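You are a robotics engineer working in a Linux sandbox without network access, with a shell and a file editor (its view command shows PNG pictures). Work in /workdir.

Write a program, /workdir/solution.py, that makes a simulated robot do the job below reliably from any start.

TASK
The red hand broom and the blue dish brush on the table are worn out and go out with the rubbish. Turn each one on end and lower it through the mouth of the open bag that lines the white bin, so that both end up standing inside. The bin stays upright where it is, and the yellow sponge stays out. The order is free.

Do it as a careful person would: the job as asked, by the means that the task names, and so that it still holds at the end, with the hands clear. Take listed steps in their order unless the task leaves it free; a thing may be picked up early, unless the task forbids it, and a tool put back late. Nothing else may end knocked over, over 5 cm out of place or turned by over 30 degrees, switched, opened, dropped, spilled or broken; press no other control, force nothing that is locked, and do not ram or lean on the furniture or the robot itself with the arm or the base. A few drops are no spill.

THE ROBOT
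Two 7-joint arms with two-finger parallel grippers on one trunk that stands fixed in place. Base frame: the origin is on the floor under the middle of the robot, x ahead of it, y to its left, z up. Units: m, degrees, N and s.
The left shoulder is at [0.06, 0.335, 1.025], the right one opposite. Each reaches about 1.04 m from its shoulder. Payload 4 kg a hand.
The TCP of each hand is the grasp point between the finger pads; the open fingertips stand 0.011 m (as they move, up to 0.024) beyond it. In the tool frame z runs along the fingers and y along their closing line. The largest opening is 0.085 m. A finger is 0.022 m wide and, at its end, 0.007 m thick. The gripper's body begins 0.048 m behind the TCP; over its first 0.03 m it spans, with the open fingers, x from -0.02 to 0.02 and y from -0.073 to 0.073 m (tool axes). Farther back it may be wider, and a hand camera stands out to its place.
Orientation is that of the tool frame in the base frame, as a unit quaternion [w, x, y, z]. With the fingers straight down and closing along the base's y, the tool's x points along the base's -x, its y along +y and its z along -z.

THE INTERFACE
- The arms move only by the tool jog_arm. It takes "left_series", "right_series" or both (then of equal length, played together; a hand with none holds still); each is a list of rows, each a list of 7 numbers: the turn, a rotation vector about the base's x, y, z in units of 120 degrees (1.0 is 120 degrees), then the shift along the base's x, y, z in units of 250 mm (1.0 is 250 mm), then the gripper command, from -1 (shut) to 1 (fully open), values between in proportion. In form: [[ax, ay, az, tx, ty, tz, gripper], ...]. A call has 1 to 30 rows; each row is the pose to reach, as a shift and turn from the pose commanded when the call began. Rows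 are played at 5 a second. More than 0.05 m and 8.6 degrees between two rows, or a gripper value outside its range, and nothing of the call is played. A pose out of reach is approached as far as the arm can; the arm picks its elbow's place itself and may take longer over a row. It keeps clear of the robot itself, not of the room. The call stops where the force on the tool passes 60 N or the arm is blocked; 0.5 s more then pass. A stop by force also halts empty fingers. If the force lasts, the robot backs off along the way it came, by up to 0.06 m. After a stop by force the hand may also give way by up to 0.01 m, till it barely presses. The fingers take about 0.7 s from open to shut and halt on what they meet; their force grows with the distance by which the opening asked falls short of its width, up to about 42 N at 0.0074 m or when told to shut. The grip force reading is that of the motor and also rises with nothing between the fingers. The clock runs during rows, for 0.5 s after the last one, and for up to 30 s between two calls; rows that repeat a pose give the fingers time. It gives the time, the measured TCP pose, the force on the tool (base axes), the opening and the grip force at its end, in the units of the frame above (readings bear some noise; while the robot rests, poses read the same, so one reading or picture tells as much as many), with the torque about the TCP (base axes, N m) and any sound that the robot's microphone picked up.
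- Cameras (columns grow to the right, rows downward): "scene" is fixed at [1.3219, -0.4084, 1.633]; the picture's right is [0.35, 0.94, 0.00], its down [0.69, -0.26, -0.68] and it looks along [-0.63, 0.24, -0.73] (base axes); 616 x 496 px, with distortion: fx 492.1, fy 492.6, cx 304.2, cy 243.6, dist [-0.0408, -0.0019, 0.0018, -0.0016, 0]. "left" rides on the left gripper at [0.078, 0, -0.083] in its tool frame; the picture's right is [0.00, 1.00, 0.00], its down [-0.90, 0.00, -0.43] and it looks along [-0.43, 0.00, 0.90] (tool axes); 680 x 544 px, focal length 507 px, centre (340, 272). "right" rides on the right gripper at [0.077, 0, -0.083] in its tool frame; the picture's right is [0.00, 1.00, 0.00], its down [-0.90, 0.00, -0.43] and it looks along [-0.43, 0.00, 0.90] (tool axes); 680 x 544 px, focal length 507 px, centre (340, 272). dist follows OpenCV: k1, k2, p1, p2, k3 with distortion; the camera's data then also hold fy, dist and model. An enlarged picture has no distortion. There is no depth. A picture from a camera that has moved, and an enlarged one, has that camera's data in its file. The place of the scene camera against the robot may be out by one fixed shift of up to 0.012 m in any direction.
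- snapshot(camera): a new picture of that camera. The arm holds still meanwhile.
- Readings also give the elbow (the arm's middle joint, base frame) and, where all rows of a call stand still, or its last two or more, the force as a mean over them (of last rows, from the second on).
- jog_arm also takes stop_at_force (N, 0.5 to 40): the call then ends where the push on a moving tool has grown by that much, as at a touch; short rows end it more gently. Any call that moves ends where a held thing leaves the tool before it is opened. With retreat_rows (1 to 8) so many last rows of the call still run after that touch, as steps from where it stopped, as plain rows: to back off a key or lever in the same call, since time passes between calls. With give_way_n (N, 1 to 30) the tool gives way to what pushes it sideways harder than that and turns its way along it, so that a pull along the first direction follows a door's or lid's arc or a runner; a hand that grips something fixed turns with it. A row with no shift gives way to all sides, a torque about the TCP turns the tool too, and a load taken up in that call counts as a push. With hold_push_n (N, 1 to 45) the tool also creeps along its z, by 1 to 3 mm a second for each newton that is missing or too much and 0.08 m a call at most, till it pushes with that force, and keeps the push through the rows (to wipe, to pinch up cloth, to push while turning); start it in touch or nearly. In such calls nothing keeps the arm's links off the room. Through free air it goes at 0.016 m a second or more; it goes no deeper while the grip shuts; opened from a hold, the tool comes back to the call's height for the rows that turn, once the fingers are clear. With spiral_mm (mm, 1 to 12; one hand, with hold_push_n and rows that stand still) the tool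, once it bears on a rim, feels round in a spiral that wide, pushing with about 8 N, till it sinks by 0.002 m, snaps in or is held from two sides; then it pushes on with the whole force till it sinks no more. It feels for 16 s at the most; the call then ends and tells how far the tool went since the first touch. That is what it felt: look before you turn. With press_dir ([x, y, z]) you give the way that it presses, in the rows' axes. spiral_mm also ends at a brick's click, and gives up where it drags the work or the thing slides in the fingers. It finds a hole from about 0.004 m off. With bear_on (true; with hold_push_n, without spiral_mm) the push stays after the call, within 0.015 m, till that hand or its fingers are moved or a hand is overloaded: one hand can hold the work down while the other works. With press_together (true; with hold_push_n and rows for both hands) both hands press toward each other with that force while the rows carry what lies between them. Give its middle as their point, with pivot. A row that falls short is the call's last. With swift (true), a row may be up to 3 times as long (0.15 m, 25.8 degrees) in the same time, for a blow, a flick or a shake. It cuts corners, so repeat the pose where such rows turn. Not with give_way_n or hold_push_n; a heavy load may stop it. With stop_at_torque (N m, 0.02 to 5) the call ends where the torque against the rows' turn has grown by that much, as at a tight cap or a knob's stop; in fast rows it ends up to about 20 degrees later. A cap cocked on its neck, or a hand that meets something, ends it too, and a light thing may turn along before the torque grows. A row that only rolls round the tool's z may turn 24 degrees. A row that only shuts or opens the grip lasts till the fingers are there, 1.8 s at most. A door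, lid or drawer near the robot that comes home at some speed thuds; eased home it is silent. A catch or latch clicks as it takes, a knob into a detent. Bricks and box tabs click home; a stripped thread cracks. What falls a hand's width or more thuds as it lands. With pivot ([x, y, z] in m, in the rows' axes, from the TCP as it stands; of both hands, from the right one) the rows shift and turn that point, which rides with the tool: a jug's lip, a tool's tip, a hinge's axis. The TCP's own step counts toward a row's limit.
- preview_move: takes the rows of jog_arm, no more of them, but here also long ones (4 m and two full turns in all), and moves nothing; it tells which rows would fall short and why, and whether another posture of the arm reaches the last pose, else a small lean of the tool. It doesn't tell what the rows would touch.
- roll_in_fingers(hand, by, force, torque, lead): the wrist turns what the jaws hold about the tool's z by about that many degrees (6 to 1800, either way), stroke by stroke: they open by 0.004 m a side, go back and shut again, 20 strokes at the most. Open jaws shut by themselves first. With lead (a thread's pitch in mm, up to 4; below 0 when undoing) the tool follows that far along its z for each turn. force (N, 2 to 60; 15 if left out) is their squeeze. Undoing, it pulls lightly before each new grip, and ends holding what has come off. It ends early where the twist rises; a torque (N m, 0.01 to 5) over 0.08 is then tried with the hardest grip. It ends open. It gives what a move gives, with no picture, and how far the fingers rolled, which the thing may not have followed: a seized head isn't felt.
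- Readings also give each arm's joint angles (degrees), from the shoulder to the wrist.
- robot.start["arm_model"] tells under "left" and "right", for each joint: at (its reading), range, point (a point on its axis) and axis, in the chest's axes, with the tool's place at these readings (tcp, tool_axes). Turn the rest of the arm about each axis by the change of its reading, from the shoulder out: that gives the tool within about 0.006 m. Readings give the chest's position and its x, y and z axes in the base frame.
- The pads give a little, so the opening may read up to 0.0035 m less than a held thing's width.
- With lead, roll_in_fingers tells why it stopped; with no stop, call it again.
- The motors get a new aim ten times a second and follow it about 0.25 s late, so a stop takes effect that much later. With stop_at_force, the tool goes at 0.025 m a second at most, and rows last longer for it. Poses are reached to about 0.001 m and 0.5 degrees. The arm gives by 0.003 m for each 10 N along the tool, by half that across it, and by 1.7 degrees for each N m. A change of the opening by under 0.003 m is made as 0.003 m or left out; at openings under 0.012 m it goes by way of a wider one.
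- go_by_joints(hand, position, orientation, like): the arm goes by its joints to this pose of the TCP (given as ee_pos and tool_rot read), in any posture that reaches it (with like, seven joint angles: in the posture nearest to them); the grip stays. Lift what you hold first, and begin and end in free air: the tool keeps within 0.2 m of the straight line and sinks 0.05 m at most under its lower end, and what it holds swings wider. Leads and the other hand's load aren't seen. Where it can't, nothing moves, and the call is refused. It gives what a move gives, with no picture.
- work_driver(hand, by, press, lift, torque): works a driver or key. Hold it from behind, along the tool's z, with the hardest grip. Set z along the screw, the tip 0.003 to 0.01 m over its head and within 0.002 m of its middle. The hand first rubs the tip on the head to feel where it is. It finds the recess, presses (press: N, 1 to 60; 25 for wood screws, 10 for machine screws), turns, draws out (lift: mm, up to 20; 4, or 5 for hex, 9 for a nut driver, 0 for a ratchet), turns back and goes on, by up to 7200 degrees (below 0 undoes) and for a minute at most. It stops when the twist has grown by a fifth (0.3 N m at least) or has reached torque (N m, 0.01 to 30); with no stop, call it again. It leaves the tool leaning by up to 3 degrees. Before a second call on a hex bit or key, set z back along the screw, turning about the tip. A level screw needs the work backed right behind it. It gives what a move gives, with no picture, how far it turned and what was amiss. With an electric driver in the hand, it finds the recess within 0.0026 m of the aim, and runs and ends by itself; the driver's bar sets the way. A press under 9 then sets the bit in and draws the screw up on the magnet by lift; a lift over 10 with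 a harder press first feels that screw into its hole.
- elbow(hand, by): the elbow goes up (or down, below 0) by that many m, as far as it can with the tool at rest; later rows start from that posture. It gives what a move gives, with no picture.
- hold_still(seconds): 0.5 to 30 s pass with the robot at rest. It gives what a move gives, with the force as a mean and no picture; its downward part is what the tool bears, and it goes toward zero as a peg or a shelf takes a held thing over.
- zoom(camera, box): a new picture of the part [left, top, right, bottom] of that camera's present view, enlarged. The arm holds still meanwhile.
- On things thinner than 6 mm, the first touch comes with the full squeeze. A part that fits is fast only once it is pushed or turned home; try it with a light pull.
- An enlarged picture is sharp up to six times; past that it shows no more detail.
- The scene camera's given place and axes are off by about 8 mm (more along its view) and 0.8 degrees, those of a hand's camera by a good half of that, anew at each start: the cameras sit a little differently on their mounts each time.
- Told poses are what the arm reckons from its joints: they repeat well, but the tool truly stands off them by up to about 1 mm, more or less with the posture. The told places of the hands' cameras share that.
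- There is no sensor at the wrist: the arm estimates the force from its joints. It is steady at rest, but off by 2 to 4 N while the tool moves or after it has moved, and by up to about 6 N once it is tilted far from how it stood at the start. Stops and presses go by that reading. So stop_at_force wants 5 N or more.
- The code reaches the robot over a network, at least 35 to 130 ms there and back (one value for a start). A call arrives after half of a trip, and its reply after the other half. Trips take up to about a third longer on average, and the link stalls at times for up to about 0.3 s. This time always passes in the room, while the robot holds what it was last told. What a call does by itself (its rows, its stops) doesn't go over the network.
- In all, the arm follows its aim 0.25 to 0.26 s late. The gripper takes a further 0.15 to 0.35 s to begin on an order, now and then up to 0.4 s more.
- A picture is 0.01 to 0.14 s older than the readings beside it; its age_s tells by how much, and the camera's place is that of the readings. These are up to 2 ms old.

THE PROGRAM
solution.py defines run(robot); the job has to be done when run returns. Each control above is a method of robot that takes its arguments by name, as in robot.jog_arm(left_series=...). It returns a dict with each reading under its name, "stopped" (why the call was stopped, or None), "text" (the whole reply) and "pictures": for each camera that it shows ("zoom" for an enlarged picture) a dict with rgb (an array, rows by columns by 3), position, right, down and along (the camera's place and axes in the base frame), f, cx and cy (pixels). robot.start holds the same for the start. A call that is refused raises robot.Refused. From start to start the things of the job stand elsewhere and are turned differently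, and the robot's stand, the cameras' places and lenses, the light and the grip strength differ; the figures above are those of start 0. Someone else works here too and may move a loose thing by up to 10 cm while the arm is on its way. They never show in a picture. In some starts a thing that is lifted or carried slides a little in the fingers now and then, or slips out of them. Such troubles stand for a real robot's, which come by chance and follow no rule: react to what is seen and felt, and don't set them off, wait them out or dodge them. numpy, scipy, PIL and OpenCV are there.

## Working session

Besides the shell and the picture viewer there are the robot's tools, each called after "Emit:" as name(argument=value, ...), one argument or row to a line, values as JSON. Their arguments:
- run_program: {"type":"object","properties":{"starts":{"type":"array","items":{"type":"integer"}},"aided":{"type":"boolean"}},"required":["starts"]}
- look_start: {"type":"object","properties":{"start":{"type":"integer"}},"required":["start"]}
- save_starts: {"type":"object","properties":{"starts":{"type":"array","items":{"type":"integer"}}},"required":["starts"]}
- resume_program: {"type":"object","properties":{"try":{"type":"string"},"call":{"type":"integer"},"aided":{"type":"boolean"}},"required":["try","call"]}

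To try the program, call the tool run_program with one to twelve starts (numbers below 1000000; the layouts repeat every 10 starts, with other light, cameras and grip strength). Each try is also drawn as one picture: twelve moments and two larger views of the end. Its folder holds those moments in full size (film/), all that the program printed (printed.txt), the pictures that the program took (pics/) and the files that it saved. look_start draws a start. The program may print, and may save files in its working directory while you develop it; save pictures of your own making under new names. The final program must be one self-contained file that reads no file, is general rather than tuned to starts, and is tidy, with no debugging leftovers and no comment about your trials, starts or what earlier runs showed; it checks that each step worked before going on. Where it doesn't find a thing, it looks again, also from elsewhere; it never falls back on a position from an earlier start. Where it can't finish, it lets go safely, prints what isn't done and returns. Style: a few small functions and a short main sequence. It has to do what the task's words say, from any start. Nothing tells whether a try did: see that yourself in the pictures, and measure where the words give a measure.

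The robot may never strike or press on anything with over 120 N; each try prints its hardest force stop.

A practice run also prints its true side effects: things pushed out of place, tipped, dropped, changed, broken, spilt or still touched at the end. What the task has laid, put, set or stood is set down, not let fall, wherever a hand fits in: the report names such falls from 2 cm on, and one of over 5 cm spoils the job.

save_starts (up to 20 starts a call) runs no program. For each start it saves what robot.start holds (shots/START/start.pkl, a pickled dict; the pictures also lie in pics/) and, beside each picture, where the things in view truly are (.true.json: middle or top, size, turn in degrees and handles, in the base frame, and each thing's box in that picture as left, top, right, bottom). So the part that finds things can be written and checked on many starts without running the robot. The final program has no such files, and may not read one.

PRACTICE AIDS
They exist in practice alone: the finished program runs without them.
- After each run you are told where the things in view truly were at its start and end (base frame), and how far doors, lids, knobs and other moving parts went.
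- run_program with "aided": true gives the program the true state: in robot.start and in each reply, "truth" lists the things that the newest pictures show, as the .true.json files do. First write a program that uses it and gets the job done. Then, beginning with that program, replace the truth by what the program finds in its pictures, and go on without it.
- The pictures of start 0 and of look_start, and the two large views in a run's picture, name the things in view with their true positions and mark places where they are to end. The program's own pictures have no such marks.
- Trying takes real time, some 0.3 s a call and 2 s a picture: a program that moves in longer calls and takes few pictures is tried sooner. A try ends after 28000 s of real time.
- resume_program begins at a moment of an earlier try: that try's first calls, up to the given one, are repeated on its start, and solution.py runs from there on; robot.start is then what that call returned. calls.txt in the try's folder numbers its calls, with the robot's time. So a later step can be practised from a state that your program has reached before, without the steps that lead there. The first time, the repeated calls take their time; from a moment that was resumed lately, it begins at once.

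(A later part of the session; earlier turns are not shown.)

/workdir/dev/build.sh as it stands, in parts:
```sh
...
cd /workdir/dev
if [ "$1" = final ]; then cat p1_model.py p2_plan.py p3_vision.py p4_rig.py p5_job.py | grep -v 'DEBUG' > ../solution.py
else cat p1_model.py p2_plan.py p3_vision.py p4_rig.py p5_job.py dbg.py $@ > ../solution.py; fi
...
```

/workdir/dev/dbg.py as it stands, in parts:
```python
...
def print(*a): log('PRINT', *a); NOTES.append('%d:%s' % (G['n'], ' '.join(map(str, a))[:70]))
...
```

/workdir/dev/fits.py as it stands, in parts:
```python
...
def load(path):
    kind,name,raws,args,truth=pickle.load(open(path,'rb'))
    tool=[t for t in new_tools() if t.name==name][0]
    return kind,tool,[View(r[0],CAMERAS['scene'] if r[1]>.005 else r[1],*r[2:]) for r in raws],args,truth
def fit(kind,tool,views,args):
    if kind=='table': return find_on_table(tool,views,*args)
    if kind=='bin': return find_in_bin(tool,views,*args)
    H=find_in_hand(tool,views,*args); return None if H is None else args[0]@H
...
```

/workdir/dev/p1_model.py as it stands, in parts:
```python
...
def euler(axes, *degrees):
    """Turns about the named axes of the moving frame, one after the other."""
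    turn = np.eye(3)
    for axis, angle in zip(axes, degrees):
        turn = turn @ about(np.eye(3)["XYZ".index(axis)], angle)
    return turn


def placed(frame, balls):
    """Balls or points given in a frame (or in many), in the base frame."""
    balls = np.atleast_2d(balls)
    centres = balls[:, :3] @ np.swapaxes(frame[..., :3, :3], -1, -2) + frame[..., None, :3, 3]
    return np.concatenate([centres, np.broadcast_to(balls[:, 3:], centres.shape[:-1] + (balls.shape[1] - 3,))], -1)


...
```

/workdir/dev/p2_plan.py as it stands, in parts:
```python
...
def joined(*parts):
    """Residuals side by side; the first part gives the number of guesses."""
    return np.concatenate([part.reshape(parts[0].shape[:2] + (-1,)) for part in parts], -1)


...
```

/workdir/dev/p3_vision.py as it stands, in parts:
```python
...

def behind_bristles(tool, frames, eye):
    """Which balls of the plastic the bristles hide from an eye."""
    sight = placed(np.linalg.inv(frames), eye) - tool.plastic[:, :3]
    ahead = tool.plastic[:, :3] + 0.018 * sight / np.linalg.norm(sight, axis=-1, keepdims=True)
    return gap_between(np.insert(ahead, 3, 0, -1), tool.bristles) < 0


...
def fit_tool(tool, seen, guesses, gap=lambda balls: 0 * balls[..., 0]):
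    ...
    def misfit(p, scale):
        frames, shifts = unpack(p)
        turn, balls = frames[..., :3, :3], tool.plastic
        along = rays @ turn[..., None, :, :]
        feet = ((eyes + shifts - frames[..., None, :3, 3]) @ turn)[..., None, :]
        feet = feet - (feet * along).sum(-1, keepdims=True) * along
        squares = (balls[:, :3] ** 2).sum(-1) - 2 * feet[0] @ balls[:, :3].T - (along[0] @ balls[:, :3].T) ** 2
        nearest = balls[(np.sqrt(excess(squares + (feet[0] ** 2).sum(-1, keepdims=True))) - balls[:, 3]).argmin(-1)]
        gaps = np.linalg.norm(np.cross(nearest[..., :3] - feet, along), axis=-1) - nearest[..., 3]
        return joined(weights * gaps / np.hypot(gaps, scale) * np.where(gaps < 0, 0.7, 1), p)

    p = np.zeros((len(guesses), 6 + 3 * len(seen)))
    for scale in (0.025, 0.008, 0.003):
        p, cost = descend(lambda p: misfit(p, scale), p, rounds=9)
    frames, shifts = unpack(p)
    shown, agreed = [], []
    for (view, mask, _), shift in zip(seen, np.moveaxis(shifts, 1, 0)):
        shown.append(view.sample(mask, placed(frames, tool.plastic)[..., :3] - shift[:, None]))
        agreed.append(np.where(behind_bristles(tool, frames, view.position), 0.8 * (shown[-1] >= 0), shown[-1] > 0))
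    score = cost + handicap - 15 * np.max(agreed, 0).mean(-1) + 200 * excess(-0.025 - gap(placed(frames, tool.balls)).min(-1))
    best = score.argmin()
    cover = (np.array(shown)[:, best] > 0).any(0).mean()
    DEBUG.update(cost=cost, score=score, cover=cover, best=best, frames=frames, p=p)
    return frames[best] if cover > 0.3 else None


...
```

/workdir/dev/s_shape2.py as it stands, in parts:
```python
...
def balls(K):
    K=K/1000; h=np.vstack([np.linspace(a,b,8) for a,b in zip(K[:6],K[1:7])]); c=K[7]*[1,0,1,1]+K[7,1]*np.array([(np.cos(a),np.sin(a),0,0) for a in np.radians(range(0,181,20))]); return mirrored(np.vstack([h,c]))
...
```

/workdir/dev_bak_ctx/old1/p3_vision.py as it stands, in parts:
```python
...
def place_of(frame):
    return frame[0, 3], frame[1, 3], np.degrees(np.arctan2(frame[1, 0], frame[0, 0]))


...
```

```bash
cd /workdir/dev; export OMP_NUM_THREADS=1 OPENBLAS_NUM_THREADS=1
python3 - <<'E'
s=open('t_ax.py').read()
s+="""    if len(sys.argv)>2:
        for r in R:
            if r[1] is None or abs(r[1][3])>30 or abs(r[1][1:3]).max()>5: print(r[0],r[2][14:],None if r[1] is None else r[1].round())
"""
open('t_ax.py','w').write(s)
E
for c in "0 0.02" "0.0022 0.02" "0.0028 0.02"; do set -- $c; echo == $c; P="WK=$1" timeout 280 python3 t_ax.py table v; done
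```

```text
== 0 0.02
tabled  15 bad 0 mean [ 0.1 -0.4  0.3 -3.2] sd [2.9 2.4 1.2 8.8] p95 [ 4.8  4.2  1.5 18.4] max [ 7.  4.  2. 18.]
tabled* 83 bad 0 mean [-1.   0.7  1.1 -3.7] sd [ 3.2  1.3  1.1 23.8] p95 [ 7.2  3.   1.9 10.1] max [ 13.   4.   5. 168.]
tableh  17 bad 0 mean [ 0.8 -2.2 -0.3  0.2] sd [4.6 4.5 1.2 0.3] p95 [6.6 9.3 1.7 0.7] max [7. 9. 5. 1.]
tableh* 62 bad 2 mean [-2.1  0.1 -0.2 -2.7] sd [ 3.4  1.6  0.5 15.4] p95 [7.1 2.4 1.  0.8] max [11.  7.  3. 87.]
tableh  029_start13/fit_75_table.pkl [-6. -7.  0. -0.]
tabled* 029_start13/fit_92_table.pkl [  -0.    4.    5. -168.]
tabled* 029_start13/fit_96_table.pkl [   4.    4.    3. -138.]
tableh* 029_start7/fit_21_table.pkl None
tableh  029_start7/fit_27_table.pkl [-2. -5. -0. -0.]
tableh  029_start9/fit_06_table.pkl [ 1. -9.  0.  0.]
tableh  029_start9/fit_15_table.pkl [ 1. -9.  0.  0.]
tableh  029_start9/fit_24_table.pkl [ 1. -9.  0.  0.]
tableh  037_start9/fit_06_table.pkl [ 1. -9.  0.  0.]
tableh* 039_start12/fit_61_table.pkl None
tableh* 039_start12/fit_67_table.pkl [-11.   7.  -1. -87.]
tableh* 039_start12/fit_73_table.pkl [-11.   7.  -1. -87.]
== 0.0022 0.02
tabled  15 bad 0 mean [ 0.1 -0.4  0.3 -3.2] sd [2.9 2.4 1.2 8.8] p95 [ 4.8  4.2  1.5 18.4] max [ 7.  4.  2. 18.]
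tabled* 83 bad 0 mean [-0.9  0.8  1.2 -3.6] sd [ 2.6  1.3  1.  23.8] p95 [ 4.4  3.1  1.8 10.1] max [  9.   4.   5. 168.]
tableh  17 bad 0 mean [ 0.8 -2.2 -0.3  0.2] sd [4.6 4.5 1.2 0.3] p95 [6.6 9.3 1.7 0.7] max [7. 9. 5. 1.]
tableh* 62 bad 2 mean [-2.3  0.3 -0.3 -5.5] sd [ 3.6  2.1  0.6 21.5] p95 [11.2  6.8  1.2 82.8] max [15.  7.  3. 88.]
tableh  029_start13/fit_75_table.pkl [-6. -7.  0. -0.]
tabled* 029_start13/fit_92_table.pkl [  -0.    4.    5. -168.]
tabled* 029_start13/fit_96_table.pkl [   4.    4.    3. -138.]
tableh* 029_start7/fit_21_table.pkl None
tableh  029_start7/fit_27_table.pkl [-2. -5. -0. -0.]
tableh  029_start9/fit_06_table.pkl [ 1. -9.  0.  0.]
tableh  029_start9/fit_15_table.pkl [ 1. -9.  0.  0.]
tableh  029_start9/fit_24_table.pkl [ 1. -9.  0.  0.]
tableh  037_start9/fit_06_table.pkl [ 1. -9.  0.  0.]
tableh* 039_start12/fit_53_table.pkl [-15.   7.  -1. -88.]
tableh* 039_start12/fit_54_table.pkl [-12.   7.  -2. -88.]
tableh* 039_start12/fit_61_table.pkl None
tableh* 039_start12/fit_67_table.pkl [-11.   7.  -1. -87.]
tableh* 039_start12/fit_73_table.pkl [-12.   7.  -1. -87.]
== 0.0028 0.02
tabled  15 bad 0 mean [ 0.1 -0.4  0.3 -3.2] sd [2.9 2.4 1.2 8.8] p95 [ 4.8  4.2  1.5 18.4] max [ 7.  4.  2. 18.]
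tabled* 82 bad 0 mean [-1.   0.7  1.2 -2.3] sd [ 2.5  1.4  1.  16.2] p95 [ 3.9  3.3  1.9 10.5] max [  8.   4.   3. 138.]
tableh  17 bad 0 mean [ 0.8 -2.3 -0.3  0.1] sd [4.6 4.5 1.2 0.3] p95 [6.6 9.3 1.8 0.7] max [7. 9. 5. 1.]
tableh* 60 bad 2 mean [-2.2  0.4 -0.3 -5.6] sd [ 3.7  2.1  0.6 21.8] p95 [11.6  7.1  1.4 87.1] max [16.  7.  3. 88.]
tabled* 029_start13/fit_63_table.pkl [ -1.  -3.   3. -42.]
tableh  029_start13/fit_75_table.pkl [-6. -7.  0. -0.]
tabled* 029_start13/fit_96_table.pkl [   4.    4.    3. -138.]
tableh* 029_start7/fit_21_table.pkl None
tableh  029_start7/fit_27_table.pkl [-2. -5. -0. -0.]
tableh  029_start9/fit_06_table.pkl [ 1. -9.  0.  0.]
tableh  029_start9/fit_15_table.pkl [ 1. -9.  0.  0.]
tableh  029_start9/fit_24_table.pkl [ 1. -9.  0.  0.]
tableh  037_start9/fit_06_table.pkl [ 1. -9.  0.  0.]
tableh* 039_start12/fit_53_table.pkl [-16.   7.  -1. -88.]
tableh* 039_start12/fit_54_table.pkl [-12.   7.  -2. -88.]
tableh* 039_start12/fit_61_table.pkl None
tableh* 039_start12/fit_67_table.pkl [-12.   7.  -1. -87.]
tableh* 039_start12/fit_73_table.pkl [-12.   7.  -1. -87.]
```

```bash
cd /workdir/dev; export OMP_NUM_THREADS=1 OPENBLAS_NUM_THREADS=1
P="WK=0.0028" python3 fits.py 039_start12/fit_53 039_start12/fit_61 029_start7/fit_21; grep -nE "^\[.*\] (5[0-9]|6[0-9]|7[0-5]) table" ../runs/039_start12/log.txt | cut -c1-220
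```

```text
/workdir/runs/039_start12/fit_53_table.pkl [0.714 0.422 0.768] [0.736, 0.412, 0.78] [-0.018  0.112  0.029 -0.139 -0.012 -0.039 -0.052  0.157 -0.042  0.086 -0.195 -0.243] [0, 0, 0]
/workdir/runs/039_start12/fit_61_table.pkl [0.769 0.414 0.789] [0.764, 0.42, 0.78] [ 0.126  0.065  0.006  0.069 -0.134 -0.076 -0.112  0.196 -0.099 -0.221  0.489  0.756] [0, 0, 0]
/workdir/runs/029_start7/fit_21_table.pkl [0.591 0.386 0.781] [0.689, 0.381, 0.78] [ 0.069 -0.036  0.01  -0.045 -0.001 -0.01  -0.006 -0.043 -0.031] [0, 0, 0]
108:[269 522.9] 53 table hand broom [0.723 0.43  0.775] yaw   28 tilt  88 lean 86 cost 15 cov 0.89 marg 2.5 | err [-13  18  -5] true yaw 31 tilt 177 !!ERR
112:[275 532.0] 54 table hand broom [0.716 0.424 0.768] yaw   27 tilt  90 lean 90 cost 8 cov 0.84 marg 0.5 | err [-20  12 -12] true yaw 31 tilt 177 !!ERR
119:[292 557.3] 57 table dish brush NONE cover 0.03
120:[292 557.3] 58 table hand broom [0.746 0.43  0.768] yaw   42 tilt  89 lean 90 cost 10 cov 0.98 marg 0.1 | err [-18  10 -12] true yaw 45 tilt 177 !!ERR
122:[299 570.7] 59 table dish brush NONE cover 0.03
123:[299 570.7] 60 table hand broom [0.774 0.396 0.768] yaw -137 tilt  91 lean 90 cost 20 cov 1.00 marg 1.0 | err [ 10 -24 -12] true yaw 45 tilt 177 !!ERR
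128:[308 591.7] 61 table hand broom [0.775 0.4   0.768] yaw -138 tilt  91 lean 90 cost 13 cov 0.98 marg 2.6 | err [ 11 -20 -12] true yaw 45 tilt 177 !!ERR
133:[322 612.3] 63 table dish brush NONE cover 0.03
134:[322 612.3] 64 table hand broom [0.741 0.449 0.768] yaw   35 tilt  89 lean 90 cost 16 cov 0.93 marg 0.9 | err [-13  13 -12] true yaw 38 tilt 177
136:[329 624.8] 65 table dish brush NONE cover 0.03
137:[329 624.8] 66 table hand broom [0.737 0.45  0.768] yaw   37 tilt  87 lean 90 cost 28 cov 0.99 marg 0.7 | err [-17  14 -12] true yaw 38 tilt 177 !!ERR
141:[337 646.3] 67 table hand broom [0.732 0.446 0.768] yaw   35 tilt  86 lean 90 cost 8 cov 0.89 marg 5.6 | err [-22  10 -12] true yaw 38 tilt 177 !!ERR
146:[350 663.8] 69 table dish brush NONE cover 0.03
147:[350 663.8] 70 table hand broom [0.767 0.409 0.768] yaw   39 tilt  89 lean 90 cost 10 cov 0.90 marg 0.4 | err [  9 -22 -12] true yaw 35 tilt 177 !!ERR
149:[357 676.0] 71 table dish brush NONE cover 0.03
150:[357 676.0] 72 table hand broom [0.741 0.444 0.768] yaw   33 tilt  88 lean 90 cost 22 cov 0.99 marg 0.8 | err [-17  13 -12] true yaw 35 tilt 177 !!ERR
154:[365 698.0] 73 table hand broom [0.737 0.442 0.768] yaw   32 tilt  88 lean 90 cost 8 cov 0.85 marg 5.4 | err [-21  11 -12] true yaw 35 tilt 177 !!ERR
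```

View /tmp/m.png

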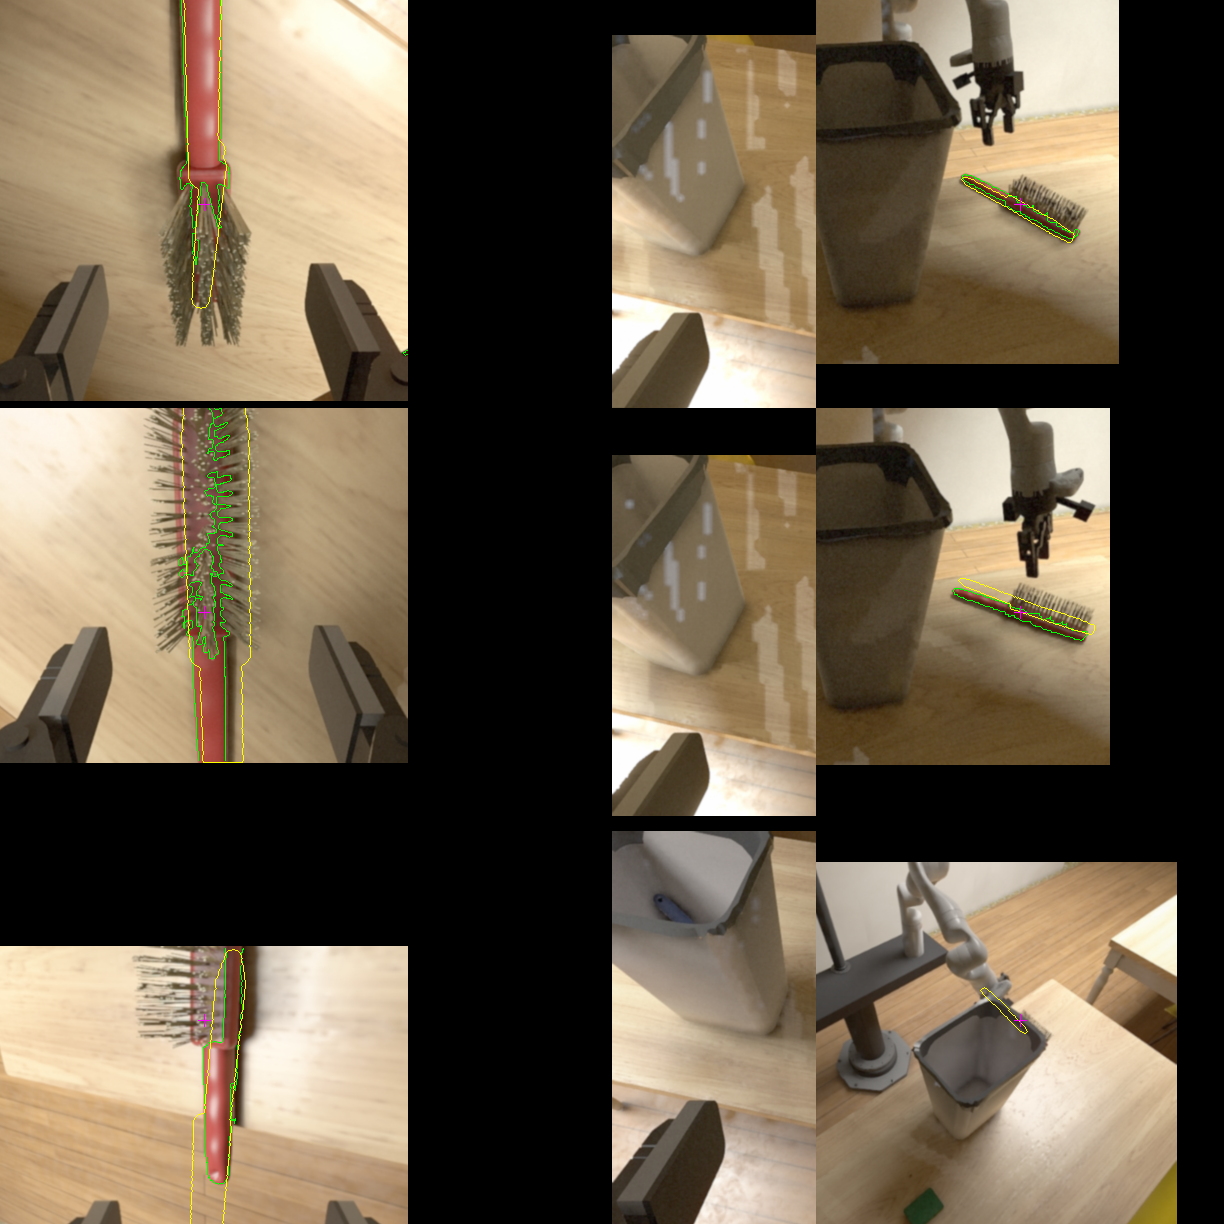

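```bash
cd /workdir/dev; sed -n 100,165p ../runs/039_start12/log.txt | grep -v " bin \|insertion" | cut -c1-230
```

```text
[239 474.2] relaying 141 ('left', array([0.75 , 0.393, 0.776]), array([0.692, 0.387, 0.776]))
[247 496.6] 49 table hand broom [0.731 0.444 0.768] yaw   84 tilt  88 lean 90 cost 14 cov 0.81 marg 2.0 | err [-22  -1 -12] true yaw 87 tilt 177 !!ERR
[253 503.5] 50 hand alpha -75 tcp [-46.   8.  23.] -> alpha -72 tcp [-46.   7.  23.] w [(0.0219, 31.9)] [0.732 0.443 0.766] yaw   81 tilt  88 lean 86 cost 12 cov 0.73 marg 4.5 | err [-22  -2 -14] true yaw 84 tilt 177 !!ERR
[257 505.5] 51 hand alpha -75 tcp [-46.   8.  23.] -> alpha -72 tcp [-45.   8.  23.] w [(0.0219, 31.7)] [0.733 0.443 0.826] yaw   81 tilt  88 lean 87 cost 13 cov 0.74 marg 4.7 | err [-21  -2 -14] true yaw 84 tilt 177 !!ERR
[262 515.0] 52 hand alpha -72 tcp [-45.   8.  23.] -> alpha -71 tcp [-46.   8.  23.] w [(0.0219, 32.3)] [0.705 0.419 0.887] yaw   28 tilt  88 lean 86 cost 12 cov 0.84 marg 3.5 | err [-15  16 -16] true yaw 30 tilt 177 !!ERR
[269 522.9] 53 table hand broom [0.723 0.43  0.775] yaw   28 tilt  88 lean 86 cost 15 cov 0.89 marg 2.5 | err [-13  18  -5] true yaw 31 tilt 177 !!ERR
[275 532.0] 54 table hand broom [0.716 0.424 0.768] yaw   27 tilt  90 lean 90 cost 8 cov 0.84 marg 0.5 | err [-20  12 -12] true yaw 31 tilt 177 !!ERR
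[281 539.4] 55 hand alpha -43 tcp [-106.    2.   27.] -> alpha -39 tcp [-105.   10.   28.] w [(0.0219, 31.7)] [0.715 0.421 0.757] yaw   26 tilt  88 lean 87 cost 11 cov 0.82 marg 1.8 | err [-26  17 -24] true yaw 27 tilt 176 !!ERR
[285 541.1] 56 hand alpha -43 tcp [-106.    2.   27.] -> alpha -38 tcp [-106.    8.   27.] w [(0.0219, 31.6)] [0.716 0.421 0.808] yaw   24 tilt  92 lean 84 cost 12 cov 0.92 marg 1.2 | err [-23  13 -13] true yaw 27 tilt 170 !!ERR
[286 547.4] stopped: jog_arm stopped in row 6 (left hand): the held thing left the tool; the commanded pose is now the  [([0.6864, 0.3438, 0.8622], [1.2, -1.2, 1.8])]
[286 547.4] PRINT the left arm stopped: stopped in row 6 (left hand): the held thing left the tool; the commanded pose is now the measured one
[292 557.3] 57 table dish brush NONE cover 0.03
[292 557.3] 58 table hand broom [0.746 0.43  0.768] yaw   42 tilt  89 lean 90 cost 10 cov 0.98 marg 0.1 | err [-18  10 -12] true yaw 45 tilt 177 !!ERR
[299 570.7] 59 table dish brush NONE cover 0.03
[299 570.7] 60 table hand broom [0.774 0.396 0.768] yaw -137 tilt  91 lean 90 cost 20 cov 1.00 marg 1.0 | err [ 10 -24 -12] true yaw 45 tilt 177 !!ERR
[299 570.7] relaying 99 ('left', array([0.791, 0.443, 0.776]), array([0.686, 0.427, 0.776]))
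[308 591.7] 61 table hand broom [0.775 0.4   0.768] yaw -138 tilt  91 lean 90 cost 13 cov 0.98 marg 2.6 | err [ 11 -20 -12] true yaw 45 tilt 177 !!ERR
[314 598.6] 62 hand alpha -105 tcp [-44.   9.  23.] -> alpha -104 tcp [-43.   5.  23.] w [(0.0365, 31.4)] [0.773 0.401 0.77 ] yaw -141 tilt  91 lean 89 cost 15 cov 0.65 marg 0.4 | err [  9 -19 -10] true yaw 43 tilt 177 !!ERR
[315 601.1] stopped: jog_arm stopped in row 4 (left hand): the held thing left the tool; the commanded pose is now the  [([0.7931, 0.4463, 0.8375], [-0.2, -1.1, 2.3])]
[315 601.1] PRINT the hand broom is not in the hand
[322 612.3] 63 table dish brush NONE cover 0.03
[322 612.3] 64 table hand broom [0.741 0.449 0.768] yaw   35 tilt  89 lean 90 cost 16 cov 0.93 marg 0.9 | err [-13  13 -12] true yaw 38 tilt 177
[329 624.8] 65 table dish brush NONE cover 0.03
[329 624.8] 66 table hand broom [0.737 0.45  0.768] yaw   37 tilt  87 lean 90 cost 28 cov 0.99 marg 0.7 | err [-17  14 -12] true yaw 38 tilt 177 !!ERR
[337 646.3] 67 table hand broom [0.732 0.446 0.768] yaw   35 tilt  86 lean 90 cost 8 cov 0.89 marg 5.6 | err [-22  10 -12] true yaw 38 tilt 177 !!ERR
[343 652.9] 68 hand alpha -43 tcp [-106.    5.   27.] -> alpha -40 tcp [-105.   11.   28.] w [(0.0219, 31.5)] [0.731 0.445 0.756] yaw   35 tilt  86 lean 87 cost 10 cov 0.93 marg 3.1 | err [-27  14 -25] true yaw 35 tilt 177 !!ERR
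[344 654.6] stopped: jog_arm stopped in row 3 (left hand): the held thing left the tool; the commanded pose is now the  [([0.6604, 0.3619, 0.8348], [-0.7, -2.0, 0.9])]
[344 654.6] PRINT the hand broom is not in the hand
[350 663.8] 69 table dish brush NONE cover 0.03
[350 663.8] 70 table hand broom [0.767 0.409 0.768] yaw   39 tilt  89 lean 90 cost 10 cov 0.90 marg 0.4 | err [  9 -22 -12] true yaw 35 tilt 177 !!ERR
[357 676.0] 71 table dish brush NONE cover 0.03
[357 676.0] 72 table hand broom [0.741 0.444 0.768] yaw   33 tilt  88 lean 90 cost 22 cov 0.99 marg 0.8 | err [-17  13 -12] true yaw 35 tilt 177 !!ERR
[365 698.0] 73 table hand broom [0.737 0.442 0.768] yaw   32 tilt  88 lean 90 cost 8 cov 0.85 marg 5.4 | err [-21  11 -12] true yaw 35 tilt 177 !!ERR
[371 705.5] 74 hand alpha -43 tcp [-106.    5.   27.] -> alpha -40 tcp [-105.   11.   28.] w [(0.0219, 31.4)] [0.736 0.439 0.757] yaw   31 tilt  87 lean 87 cost 10 cov 0.90 marg 2.3 | err [-26  15 -23] true yaw 32 tilt 177 !!ERR
[375 707.4] 75 hand alpha -43 tcp [-106.    5.   27.] -> alpha -42 tcp [-106.    9.   27.] w [(0.0219, 31.6)] [0.737 0.44  0.82 ] yaw   30 tilt  88 lean 88 cost 11 cov 1.00 marg 3.2 | err [-24  14 -18] true yaw 32 tilt 176 !!ERR
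[381 723.2] 76 hand alpha -42 tcp [-106.    9.   27.] -> alpha -36 tcp [-105.   14.   27.] w [(0.0219, 31.7)] [0.791 0.075 1.295] yaw  -18 tilt  90 lean 17 cost 10 cov 0.88 marg 1.6 | err [ 19 -32  21] true yaw -24 tilt 76 !!ERR
[386 746.3] stopped: jog_arm stopped in row 3 (left hand): the force on the tool changed by as much as was asked; the c [([0.8832, 0.0691, 1.0174], [-1.0, -3.9, 0.3])]
[388 746.3] release at [0.883 0.069 1.017] F [-1.0, -3.9, 0.3] {'hand': ([0.863, 0.087, 0.899], 116.0, 95, [[0.891, 0.071, 0.981]])}
[391 748.4] released {'hand': ([0.871, 0.102, 0.898], 93.0, 93, [[0.887, 0.079, 0.981]])}
[399 762.1] 77 inbin hand broom [0.899 0.087 0.901] yaw  110 tilt  95 lean  5 cost 4 cov 0.53 marg 1.4 | err [11 -4  3] true yaw 127 tilt 100
```

```bash
cd /workdir/dev; export OMP_NUM_THREADS=1 OPENBLAS_NUM_THREADS=1
ls -d ../runs/*/fit_*_table.pkl | sed 's/_start.*//' | sort | uniq -c | tr '\n' ' '; cat > t_cls.py <<'E'
from fits import *
import collections
L=[]
for p in sorted(glob.glob('/workdir/runs/*/fit_*_table.pkl')):
    try: kind,name,raws,args,t=pickle.load(open(p,'rb'))
    except Exception as e: continue
    if not t or t['centre'][2]<.75 or len(args)!=1 or np.shape(args[0])!=(4,4) or len(raws[0])!=3: continue
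    near=min(np.linalg.norm(np.array(r[0]['position'])-t['centre']) for r in raws)<.3
    L.append((p,name,len(raws),near,t['tilt'],t['centre'][2]))
pickle.dump(L,open('/tmp/tablefits.pkl','wb'))
print(collections.Counter((n[:4],near,'high' if z>.80 else int(round(tl/45)*45)) for p,n,k,near,tl,z in L).most_common())
E
python3 t_cls.py
```

```text
     10 ../runs/022     208 ../runs/023     158 ../runs/028     184 ../runs/029     208 ../runs/034     260 ../runs/036     143 ../runs/037     103 ../runs/039 [(('hand', np.False_, 0), 211), (('dish', np.True_, 0), 177), (('dish', np.False_, 0), 153), (('hand', np.True_, 180), 104), (('hand', np.False_, 180), 80), (('hand', np.True_, 0), 61), (('dish', np.False_, 135), 52), (('dish', np.True_, 135), 52), (('hand', np.False_, 90), 48), (('hand', np.True_, 90), 28), (('dish', np.False_, 90), 22), (('dish', np.True_, 90), 19), (('dish', np.False_, 180), 15), (('hand', np.False_, 'high'), 7), (('dish', np.True_, 180), 5), (('dish', np.True_, 'high'), 4), (('dish', np.False_, 'high'), 2), (('hand', np.True_, 'high'), 2)]
```

```bash
cd /workdir/dev; export OMP_NUM_THREADS=1 OPENBLAS_NUM_THREADS=1
python3 - <<'E'
s=open('p3_vision.py').read()
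s=s.replace("""        return joined(weights * gaps / np.hypot(gaps, scale) * np.where(gaps < 0, 0.7, 1), p)
""","""        inside = np.where(behind_bristles(tool, nearest, -along[0]), WH, 0.7)
        return joined(weights * gaps / np.hypot(gaps, scale) * np.where(gaps < 0, inside, 1), p)
""")
s=s.replace('''def behind_bristles(tool, frames, eye):
    """Which balls of the plastic the bristles hide from an eye."""
    sight = placed(np.linalg.inv(frames), eye) - tool.plastic[:, :3]
    ahead = tool.plastic[:, :3] + 0.018 * sight / np.linalg.norm(sight, axis=-1, keepdims=True)
''','''def behind_bristles(tool, balls, sight):
    """Which balls of the plastic the bristles hide from an eye that lies that way (tool's frame)."""
    ahead = balls[..., :3] + 0.018 * sight / np.linalg.norm(sight, axis=-1, keepdims=True)
''')
s=s.replace("""        agreed.append(np.where(behind_bristles(tool, frames, view.position), 0.8""","""        sight = placed(np.linalg.inv(frames), view.position) - tool.plastic[:, :3]
        agreed.append(np.where(behind_bristles(tool, tool.plastic, sight), 0.8""")
open('p3_vision.py','w').write(s)
E
cat > t_tab.py <<'E'
from fits import *
from multiprocessing import Pool
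import collections
def cls(c): p,n,k,near,tl,z=c; return n[0]+' *'[int(near)]+('high' if z>.8 else '%4d'%(0 if tl<45 else 90 if tl<(125 if n[0]=='d' else 135) else 180))
def one(c):
    kind,tool,views,args,t=load(c[0]); P=fit(kind,tool,views,args)
    if P is None: return cls(c),None,c[0]
    h=1000*(placed(P,(-.065,0,-.006) if tool.name[0]=='d' else (-.086,0,.024))[0]-t['handles'][0]); a=np.radians(t['yaw'])
    return cls(c),np.r_[h@euler('Z',t['yaw']),np.degrees(np.arccos(P[2,2]))-t['tilt'],(place_of(P)[2]-t['yaw']+180)%360-180],c[0]
if __name__=='__main__':
    L=[c for c in pickle.load(open('/tmp/tablefits.pkl','rb')) if c[2]==3 and c[1][0] in sys.argv[1]]; G=collections.defaultdict(list)
    for c in L: G[cls(c)].append(c)
    n=int(sys.argv[2]); L=sum([[g[i] for i in np.unique(np.linspace(0,len(g)-1,n if k[1]=='*' else n//2).astype(int))] for k,g in G.items()],[])
    R=Pool(2).map(one,L,2)
    for k in sorted(G):
        A=[r[1] for r in R if r[0]==k]; E=np.array([a for a in A if a is not None]); bad=(abs(E[:,:3]).max(1)>30)|(abs(E[:,4])>25); g=E[~bad]
        if len(g): print(k,len(A),'none',len(A)-len(E),'bad',bad.sum(),'roll',(abs(g[:,3])>40).sum(),'mean',g.mean(0).round(1),'sd',g.std(0).round(1),'max',abs(g).max(0).round())
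    if len(sys.argv)>3:
        for r in R:
            if r[0][1]=='*' and (r[1] is None or abs(r[1][3])>40 or abs(r[1][1:3]).max()>7 or abs(r[1][0])>20): print(r[0],r[2][14:],None if r[1] is None else r[1].round())
E
for c in "0 .7" "0 .25" ; do set -- $c; echo == $c; time P="WK=$1;WH=$2" timeout 280 python3 t_tab.py dh 30; done 2>&1 | grep -v "^$\|user\|sys"
```

```text
== 0 .7
d    0 15 none 0 bad 0 roll 0 mean [ 1.4  1.4  2.3 -0.6  0. ] sd [2.8 2.7 3.  2.  0.4] max [ 6.  7. 13.  7.  1.]
d   90 15 none 0 bad 0 roll 0 mean [ 3.9  0.9 -2.7  0.7 -0.7] sd [5.7 2.5 2.9 2.2 1.5] max [12.  6.  7.  4.  3.]
d  180 15 none 0 bad 0 roll 3 mean [  2.5   3.    2.2 -18.4  -1.3] sd [ 7.7  4.3  1.5 48.8  2.7] max [ 18.  14.   5. 138.   9.]
Traceback (most recent call last):
  File "/workdir/dev/t_tab.py", line 16, in <module>
    A=[r[1] for r in R if r[0]==k]; E=np.array([a for a in A if a is not None]); bad=(abs(E[:,:3]).max(1)>30)|(abs(E[:,4])>25); g=E[~bad]
                                                                                          ~^^^^^^
IndexError: too many indices for array: array is 1-dimensional, but 2 were indexed
real	1m30.267s
== 0 .25
d    0 15 none 0 bad 0 roll 0 mean [ 1.4  1.4  2.3 -0.6  0. ] sd [2.8 2.7 3.  2.  0.4] max [ 6.  7. 13.  7.  1.]
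d   90 15 none 0 bad 0 roll 0 mean [ 3.4  1.  -2.7  0.7 -0.7] sd [6.5 2.8 2.9 2.2 1.5] max [12.  8.  7.  4.  3.]
d  180 15 none 0 bad 0 roll 2 mean [ 0.3  2.5  2.1 -8.5 -1.1] sd [ 8.6  4.5  1.5 37.2  3.7] max [ 18.  14.   5. 135.   9.]
Traceback (most recent call last):
  File "/workdir/dev/t_tab.py", line 16, in <module>
    A=[r[1] for r in R if r[0]==k]; E=np.array([a for a in A if a is not None]); bad=(abs(E[:,:3]).max(1)>30)|(abs(E[:,4])>25); g=E[~bad]
                                                                                          ~^^^^^^
IndexError: too many indices for array: array is 1-dimensional, but 2 were indexed
real	1m31.023s
```

```bash
cd /workdir/dev; export OMP_NUM_THREADS=1 OPENBLAS_NUM_THREADS=1
sed -i 's/E=np.array(\[a for a in A if a is not None\]);/E=np.array([a for a in A if a is not None]).reshape(-1,5);/; s/        if len(g): print/        if not len(g): print(k,len(A),"all bad",[r[2][14:] for r in R if r[0]==k])\n        else: print/' t_tab.py
for c in "0 .7" "0 .25" "0.0028 .25"; do set -- $c; echo == $c; P="WK=$1;WH=$2" timeout 280 python3 t_tab.py dh 30; done 2>&1 | grep -v "^$\|user\|sys"
```

```text
== 0 .7
d    0 15 none 0 bad 0 roll 0 mean [ 1.4  1.4  2.3 -0.6  0. ] sd [2.8 2.7 3.  2.  0.4] max [ 6.  7. 13.  7.  1.]
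d   90 15 none 0 bad 0 roll 0 mean [ 3.9  0.9 -2.7  0.7 -0.7] sd [5.7 2.5 2.9 2.2 1.5] max [12.  6.  7.  4.  3.]
d  180 15 none 0 bad 0 roll 3 mean [  2.5   3.    2.2 -18.4  -1.3] sd [ 7.7  4.3  1.5 48.8  2.7] max [ 18.  14.   5. 138.   9.]
d high 1 all bad ['028_start6/fit_09_table.pkl']
d*   0 30 none 0 bad 0 roll 0 mean [-1.6  1.5  1.9 -1.1  0.1] sd [2.9 1.4 2.2 2.2 0.4] max [13.  4. 13.  7.  1.]
d*  90 19 none 0 bad 0 roll 0 mean [ 1.6  1.9 -1.  -0.1  0.7] sd [5.1 1.6 1.4 2.2 1.2] max [14.  5.  7.  4.  3.]
d* 180 30 none 0 bad 0 roll 4 mean [ 1.2  1.6  1.8 -9.7 -0.2] sd [ 5.3  1.6  1.4 46.8  1.7] max [ 14.   6.   5. 165.   4.]
d*high 4 all bad ['023_start13/fit_08_table.pkl', '023_start6/fit_08_table.pkl', '023_start8/fit_20_table.pkl', '023_start9/fit_21_table.pkl']
h    0 15 none 0 bad 0 roll 0 mean [ 0.9 -0.3  0.   0.1  0.2] sd [3.4 3.2 0.  0.1 0.4] max [6. 9. 0. 1. 1.]
h   90 15 none 0 bad 1 roll 0 mean [ 3.6 -0.2 -0.4  0.7  0.1] sd [4.2 3.2 0.2 0.5 0.4] max [10. 12.  1.  1.  1.]
h  180 15 none 0 bad 0 roll 0 mean [-6.5  3.3  0.5 -0.   0.2] sd [10.1  3.9  0.6  0.   1.2] max [24. 10.  2.  0.  3.]
h high 6 none 0 bad 0 roll 0 mean [ -2.4   2.    4.9  -4.  -12.6] sd [4.1 0.9 0.5 7.  6.2] max [ 6.  4.  6. 14. 21.]
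h*   0 30 none 0 bad 0 roll 0 mean [-2.2  0.1  0.   0.3  0.1] sd [2.4 0.9 0.  0.2 0.3] max [6. 2. 0. 1. 1.]
h*  90 28 none 0 bad 2 roll 0 mean [ 2.3 -0.7 -0.4  0.7  0.2] sd [2.3 1.5 0.2 0.3 0.5] max [11.  3.  1.  1.  1.]
h* 180 30 none 0 bad 0 roll 0 mean [-2.1  0.9  0.4 -0.   0.7] sd [3.4 0.9 0.5 0.  1.2] max [8. 3. 2. 0. 3.]
h*high 2 all bad ['028_start6/fit_46_table.pkl', '028_start6/fit_48_table.pkl']
== 0 .25
d    0 15 none 0 bad 0 roll 0 mean [ 1.4  1.4  2.3 -0.6  0. ] sd [2.8 2.7 3.  2.  0.4] max [ 6.  7. 13.  7.  1.]
d   90 15 none 0 bad 0 roll 0 mean [ 3.4  1.  -2.7  0.7 -0.7] sd [6.5 2.8 2.9 2.2 1.5] max [12.  8.  7.  4.  3.]
d  180 15 none 0 bad 0 roll 2 mean [ 0.3  2.5  2.1 -8.5 -1.1] sd [ 8.6  4.5  1.5 37.2  3.7] max [ 18.  14.   5. 135.   9.]
d high 1 all bad ['028_start6/fit_09_table.pkl']
d*   0 30 none 0 bad 0 roll 0 mean [-1.6  1.5  1.9 -1.1  0.1] sd [2.9 1.4 2.2 2.2 0.4] max [13.  4. 13.  7.  1.]
d*  90 19 none 0 bad 1 roll 0 mean [ 1.   2.  -1.  -0.2  0.7] sd [4.2 1.5 1.4 2.2 1.1] max [7. 5. 7. 4. 3.]
d* 180 30 none 0 bad 0 roll 1 mean [-0.5  1.7  1.6  5.2 -0.1] sd [ 6.5  1.7  1.  11.6  1.6] max [27.  6.  5. 42.  3.]
d*high 4 all bad ['023_start13/fit_08_table.pkl', '023_start6/fit_08_table.pkl', '023_start8/fit_20_table.pkl', '023_start9/fit_21_table.pkl']
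h    0 15 none 0 bad 0 roll 0 mean [ 0.9 -0.3  0.   0.1  0.2] sd [3.4 3.2 0.  0.1 0.4] max [6. 9. 0. 1. 1.]
h   90 15 none 0 bad 1 roll 0 mean [ 5.2 -0.6 -0.3  0.6  0.1] sd [2.5 3.2 0.2 0.4 0.4] max [10. 12.  1.  1.  1.]
h  180 15 none 0 bad 0 roll 0 mean [-5.9  2.   0.5 -0.   0.7] sd [9.4 3.5 0.6 0.  1. ] max [23.  9.  2.  0.  4.]
h high 6 none 0 bad 0 roll 0 mean [ -2.    2.6   5.2  -3.4 -12.4] sd [4.6 1.6 0.8 6.1 6.6] max [ 6.  5.  7. 12. 21.]
h*   0 30 none 0 bad 0 roll 0 mean [-2.2  0.1  0.   0.3  0.1] sd [2.4 0.9 0.  0.2 0.3] max [6. 2. 0. 1. 1.]
h*  90 28 none 0 bad 3 roll 0 mean [ 1.8 -0.8 -0.3  0.4  0.2] sd [1.7 1.3 0.1 0.2 0.4] max [4. 3. 0. 1. 1.]
h* 180 30 none 0 bad 1 roll 0 mean [-2.1  0.7  0.4 -0.   0.4] sd [2.2 0.6 0.5 0.  0.5] max [6. 2. 2. 0. 1.]
h*high 2 all bad ['028_start6/fit_46_table.pkl', '028_start6/fit_48_table.pkl']
== 0.0028 .25
d    0 15 none 0 bad 0 roll 0 mean [ 1.4  1.4  2.3 -0.6 -0. ] sd [2.7 2.7 3.  2.  0.4] max [ 6.  7. 13.  7.  1.]
d   90 15 none 0 bad 0 roll 0 mean [ 3.2  1.  -2.7  0.7 -0.7] sd [6.5 2.8 2.9 2.2 1.6] max [12.  8.  7.  4.  3.]
d  180 15 none 0 bad 0 roll 2 mean [ 0.6  2.6  2.1 -8.4 -1.7] sd [ 8.3  4.5  1.5 37.2  3.2] max [ 19.  14.   5. 135.   9.]
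d high 1 all bad ['028_start6/fit_09_table.pkl']
d*   0 30 none 0 bad 0 roll 0 mean [-1.8  1.7  2.  -0.9 -0. ] sd [2.9 1.4 2.2 2.3 0.3] max [14.  4. 13.  7.  1.]
d*  90 19 none 0 bad 1 roll 0 mean [ 2.2  2.3 -0.8 -0.6  0.7] sd [3.2 1.3 0.3 2.3 1.2] max [8. 5. 1. 5. 3.]
d* 180 30 none 0 bad 0 roll 4 mean [ 0.9  1.9  1.7 -6.5 -0.4] sd [ 4.4  1.8  1.3 41.1  1.5] max [ 19.   7.   5. 165.   3.]
d*high 4 all bad ['023_start13/fit_08_table.pkl', '023_start6/fit_08_table.pkl', '023_start8/fit_20_table.pkl', '023_start9/fit_21_table.pkl']
h    0 15 none 0 bad 0 roll 0 mean [ 0.9 -0.3  0.   0.1  0.2] sd [3.3 3.2 0.  0.1 0.4] max [6. 9. 0. 1. 1.]
h   90 15 none 0 bad 1 roll 0 mean [ 5.3 -0.5 -0.3  0.6  0.1] sd [2.6 3.2 0.3 0.5 0.4] max [10. 12.  1.  1.  1.]
h  180 15 none 0 bad 1 roll 0 mean [-4.4  1.7  0.4 -0.   0.6] sd [8.6 3.4 0.3 0.1 1. ] max [22.  9.  1.  0.  4.]
h high 6 none 0 bad 0 roll 0 mean [ -2.    2.6   5.2  -3.4 -12.4] sd [4.6 1.6 0.8 6.1 6.6] max [ 6.  5.  7. 12. 21.]
h*   0 30 none 0 bad 0 roll 0 mean [-2.   0.3 -0.   0.4 -0. ] sd [2.  0.9 0.  0.2 0.2] max [5. 2. 0. 1. 1.]
h*  90 28 none 0 bad 0 roll 0 mean [ 1.6 -0.4 -0.3  0.5  0.1] sd [1.8 1.6 0.2 0.4 0.5] max [4. 3. 1. 2. 1.]
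h* 180 30 none 0 bad 1 roll 0 mean [-1.9  0.9  0.4 -0.   0.3] sd [1.5 0.5 0.5 0.  0.4] max [5. 2. 2. 0. 1.]
h*high 2 all bad ['028_start6/fit_46_table.pkl', '028_start6/fit_48_table.pkl']
```

```bash
cd /workdir/dev; export OMP_NUM_THREADS=1 OPENBLAS_NUM_THREADS=1
cat > t_some.py <<'E'
from t_tab import *
L=[c for c in pickle.load(open('/tmp/tablefits.pkl','rb')) if any(k in c[0] for k in sys.argv[2:]) and c[1][0] in sys.argv[1]]
for c,r in zip(L,Pool(2).map(one,L)): print(r[0],r[2][14:],c[2],'z %.3f'%c[5],None if r[1] is None else r[1].round())
E
P="WK=0.0028;WH=.25" python3 t_some.py h 039_start12/fit_4 039_start12/fit_5 039_start12/fit_6 039_start12/fit_7 028_start6/fit_4; P="WK=0.0028;WH=.25" python3 t_some.py d 023_start13/fit_08 023_start6/fit_08 028_start6/fit_09;  P="WK=0.0028;WH=.25" python3 t_tab.py dh 30 v | grep pkl | grep -v high
```

```text
h* 180 028_start6/fit_41_table.pkl 3 z 0.780 [-2. -1.  0. -0.  0.]
h* 180 028_start6/fit_42_table.pkl 3 z 0.780 [ 0. -0.  0. -0.  0.]
h high 028_start6/fit_45_table.pkl 3 z 0.885 [  4.   4.   6. -12.  -3.]
h*high 028_start6/fit_46_table.pkl 3 z 0.885 [ 41.  20.  10.  13. -21.]
h high 028_start6/fit_47_table.pkl 3 z 0.885 [  5.   5.   7. -12.  -4.]
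h*high 028_start6/fit_48_table.pkl 3 z 0.885 [-101.  -82. -194.    0.   22.]
h  180 039_start12/fit_46_table.pkl 3 z 0.780 [-1. -5.  0. -0.  0.]
h  180 039_start12/fit_48_table.pkl 6 z 0.780 [-1. -6.  0. -0.  0.]
h* 180 039_start12/fit_49_table.pkl 3 z 0.780 [-1. -0.  0. -0.  0.]
h* 180 039_start12/fit_53_table.pkl 3 z 0.780 [-13.   1.   0.  -0.  -1.]
h* 180 039_start12/fit_54_table.pkl 3 z 0.780 [-4.  0.  0. -0. -1.]
h  180 039_start12/fit_58_table.pkl 3 z 0.780 [-1. -4.  0. -0. -1.]
h  180 039_start12/fit_60_table.pkl 6 z 0.780 [-0. -4.  1. -1. -0.]
h* 180 039_start12/fit_61_table.pkl 3 z 0.780 [ 0. -0.  0. -0. -0.]
h  180 039_start12/fit_64_table.pkl 3 z 0.780 [ 2. -3.  0. -0.  0.]
h  180 039_start12/fit_66_table.pkl 6 z 0.780 [-1. -3.  1. -0.  0.]
h* 180 039_start12/fit_67_table.pkl 3 z 0.780 [-3.  0.  0. -0.  1.]
h  180 039_start12/fit_70_table.pkl 3 z 0.780 [ 3. -4.  0. -0. -0.]
h  180 039_start12/fit_72_table.pkl 6 z 0.780 [ 1. -4.  1. -1.  0.]
h* 180 039_start12/fit_73_table.pkl 3 z 0.780 [-2.  0.  0. -0.  1.]
d*high 023_start13/fit_08_table.pkl 3 z 1.239 [ 197.    1. -540.  -95.  169.]
d*high 023_start6/fit_08_table.pkl 3 z 1.250 [  59.  -22. -551.  -92.    8.]
d high 028_start6/fit_09_table.pkl 3 z 0.817 None
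d*   0 036_start13/fit_127_table.pkl [-14.   4.  13.  -7.  -0.]
h* 180 037_start0/fit_35_table.pkl [166.  -4.   0.  -0. 178.]
d* 180 028_start4/fit_41_table.pkl [19.  7.  1.  7. -1.]
d* 180 029_start13/fit_63_table.pkl [ -1.   3.   2. -42.  -2.]
d* 180 034_start13/fit_89_table.pkl [  0.   3.   2. -42.  -1.]
d* 180 034_start13/fit_94_table.pkl [   2.    3.    3. -138.   -3.]
d* 180 036_start8/fit_100_table.pkl [  -7.    3.    5. -165.    0.]
d*  90 028_start5/fit_21_table.pkl [ 114.   20.  162.  -25. -147.]
```

```bash
cd /workdir/dev; export OMP_NUM_THREADS=1 OPENBLAS_NUM_THREADS=1
P="WK=0.0028;WH=.25" python3 fits.py 037_start0/fit_35 028_start5/fit_21 028_start6/fit_48
```

```text
/workdir/runs/037_start0/fit_35_table.pkl [0.688 0.251 0.781] [0.688, 0.259, 0.78] [ 0.024  0.019 -0.011 -0.15   0.047 -0.065  0.264 -0.121  0.009  0.004  0.078  0.049 -0.043  0.057  0.205] [0, 0, 0]
/workdir/runs/028_start5/fit_21_table.pkl [ 0.984 -0.326  0.873] [1.009, -0.331, 0.783] [ 0.798  0.324  0.166  0.432 -0.676 -0.147  0.052 -0.09  -0.122 -0.086  1.012  0.066] [0, 0, 0]
/workdir/runs/028_start6/fit_48_table.pkl [0.751 0.129 0.768] [0.698, 0.196, 0.885] [ 1.183  0.158  0.048  0.061  0.037 -0.048 -0.192 -0.212 -0.15 ] [0, 0, 0]
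```

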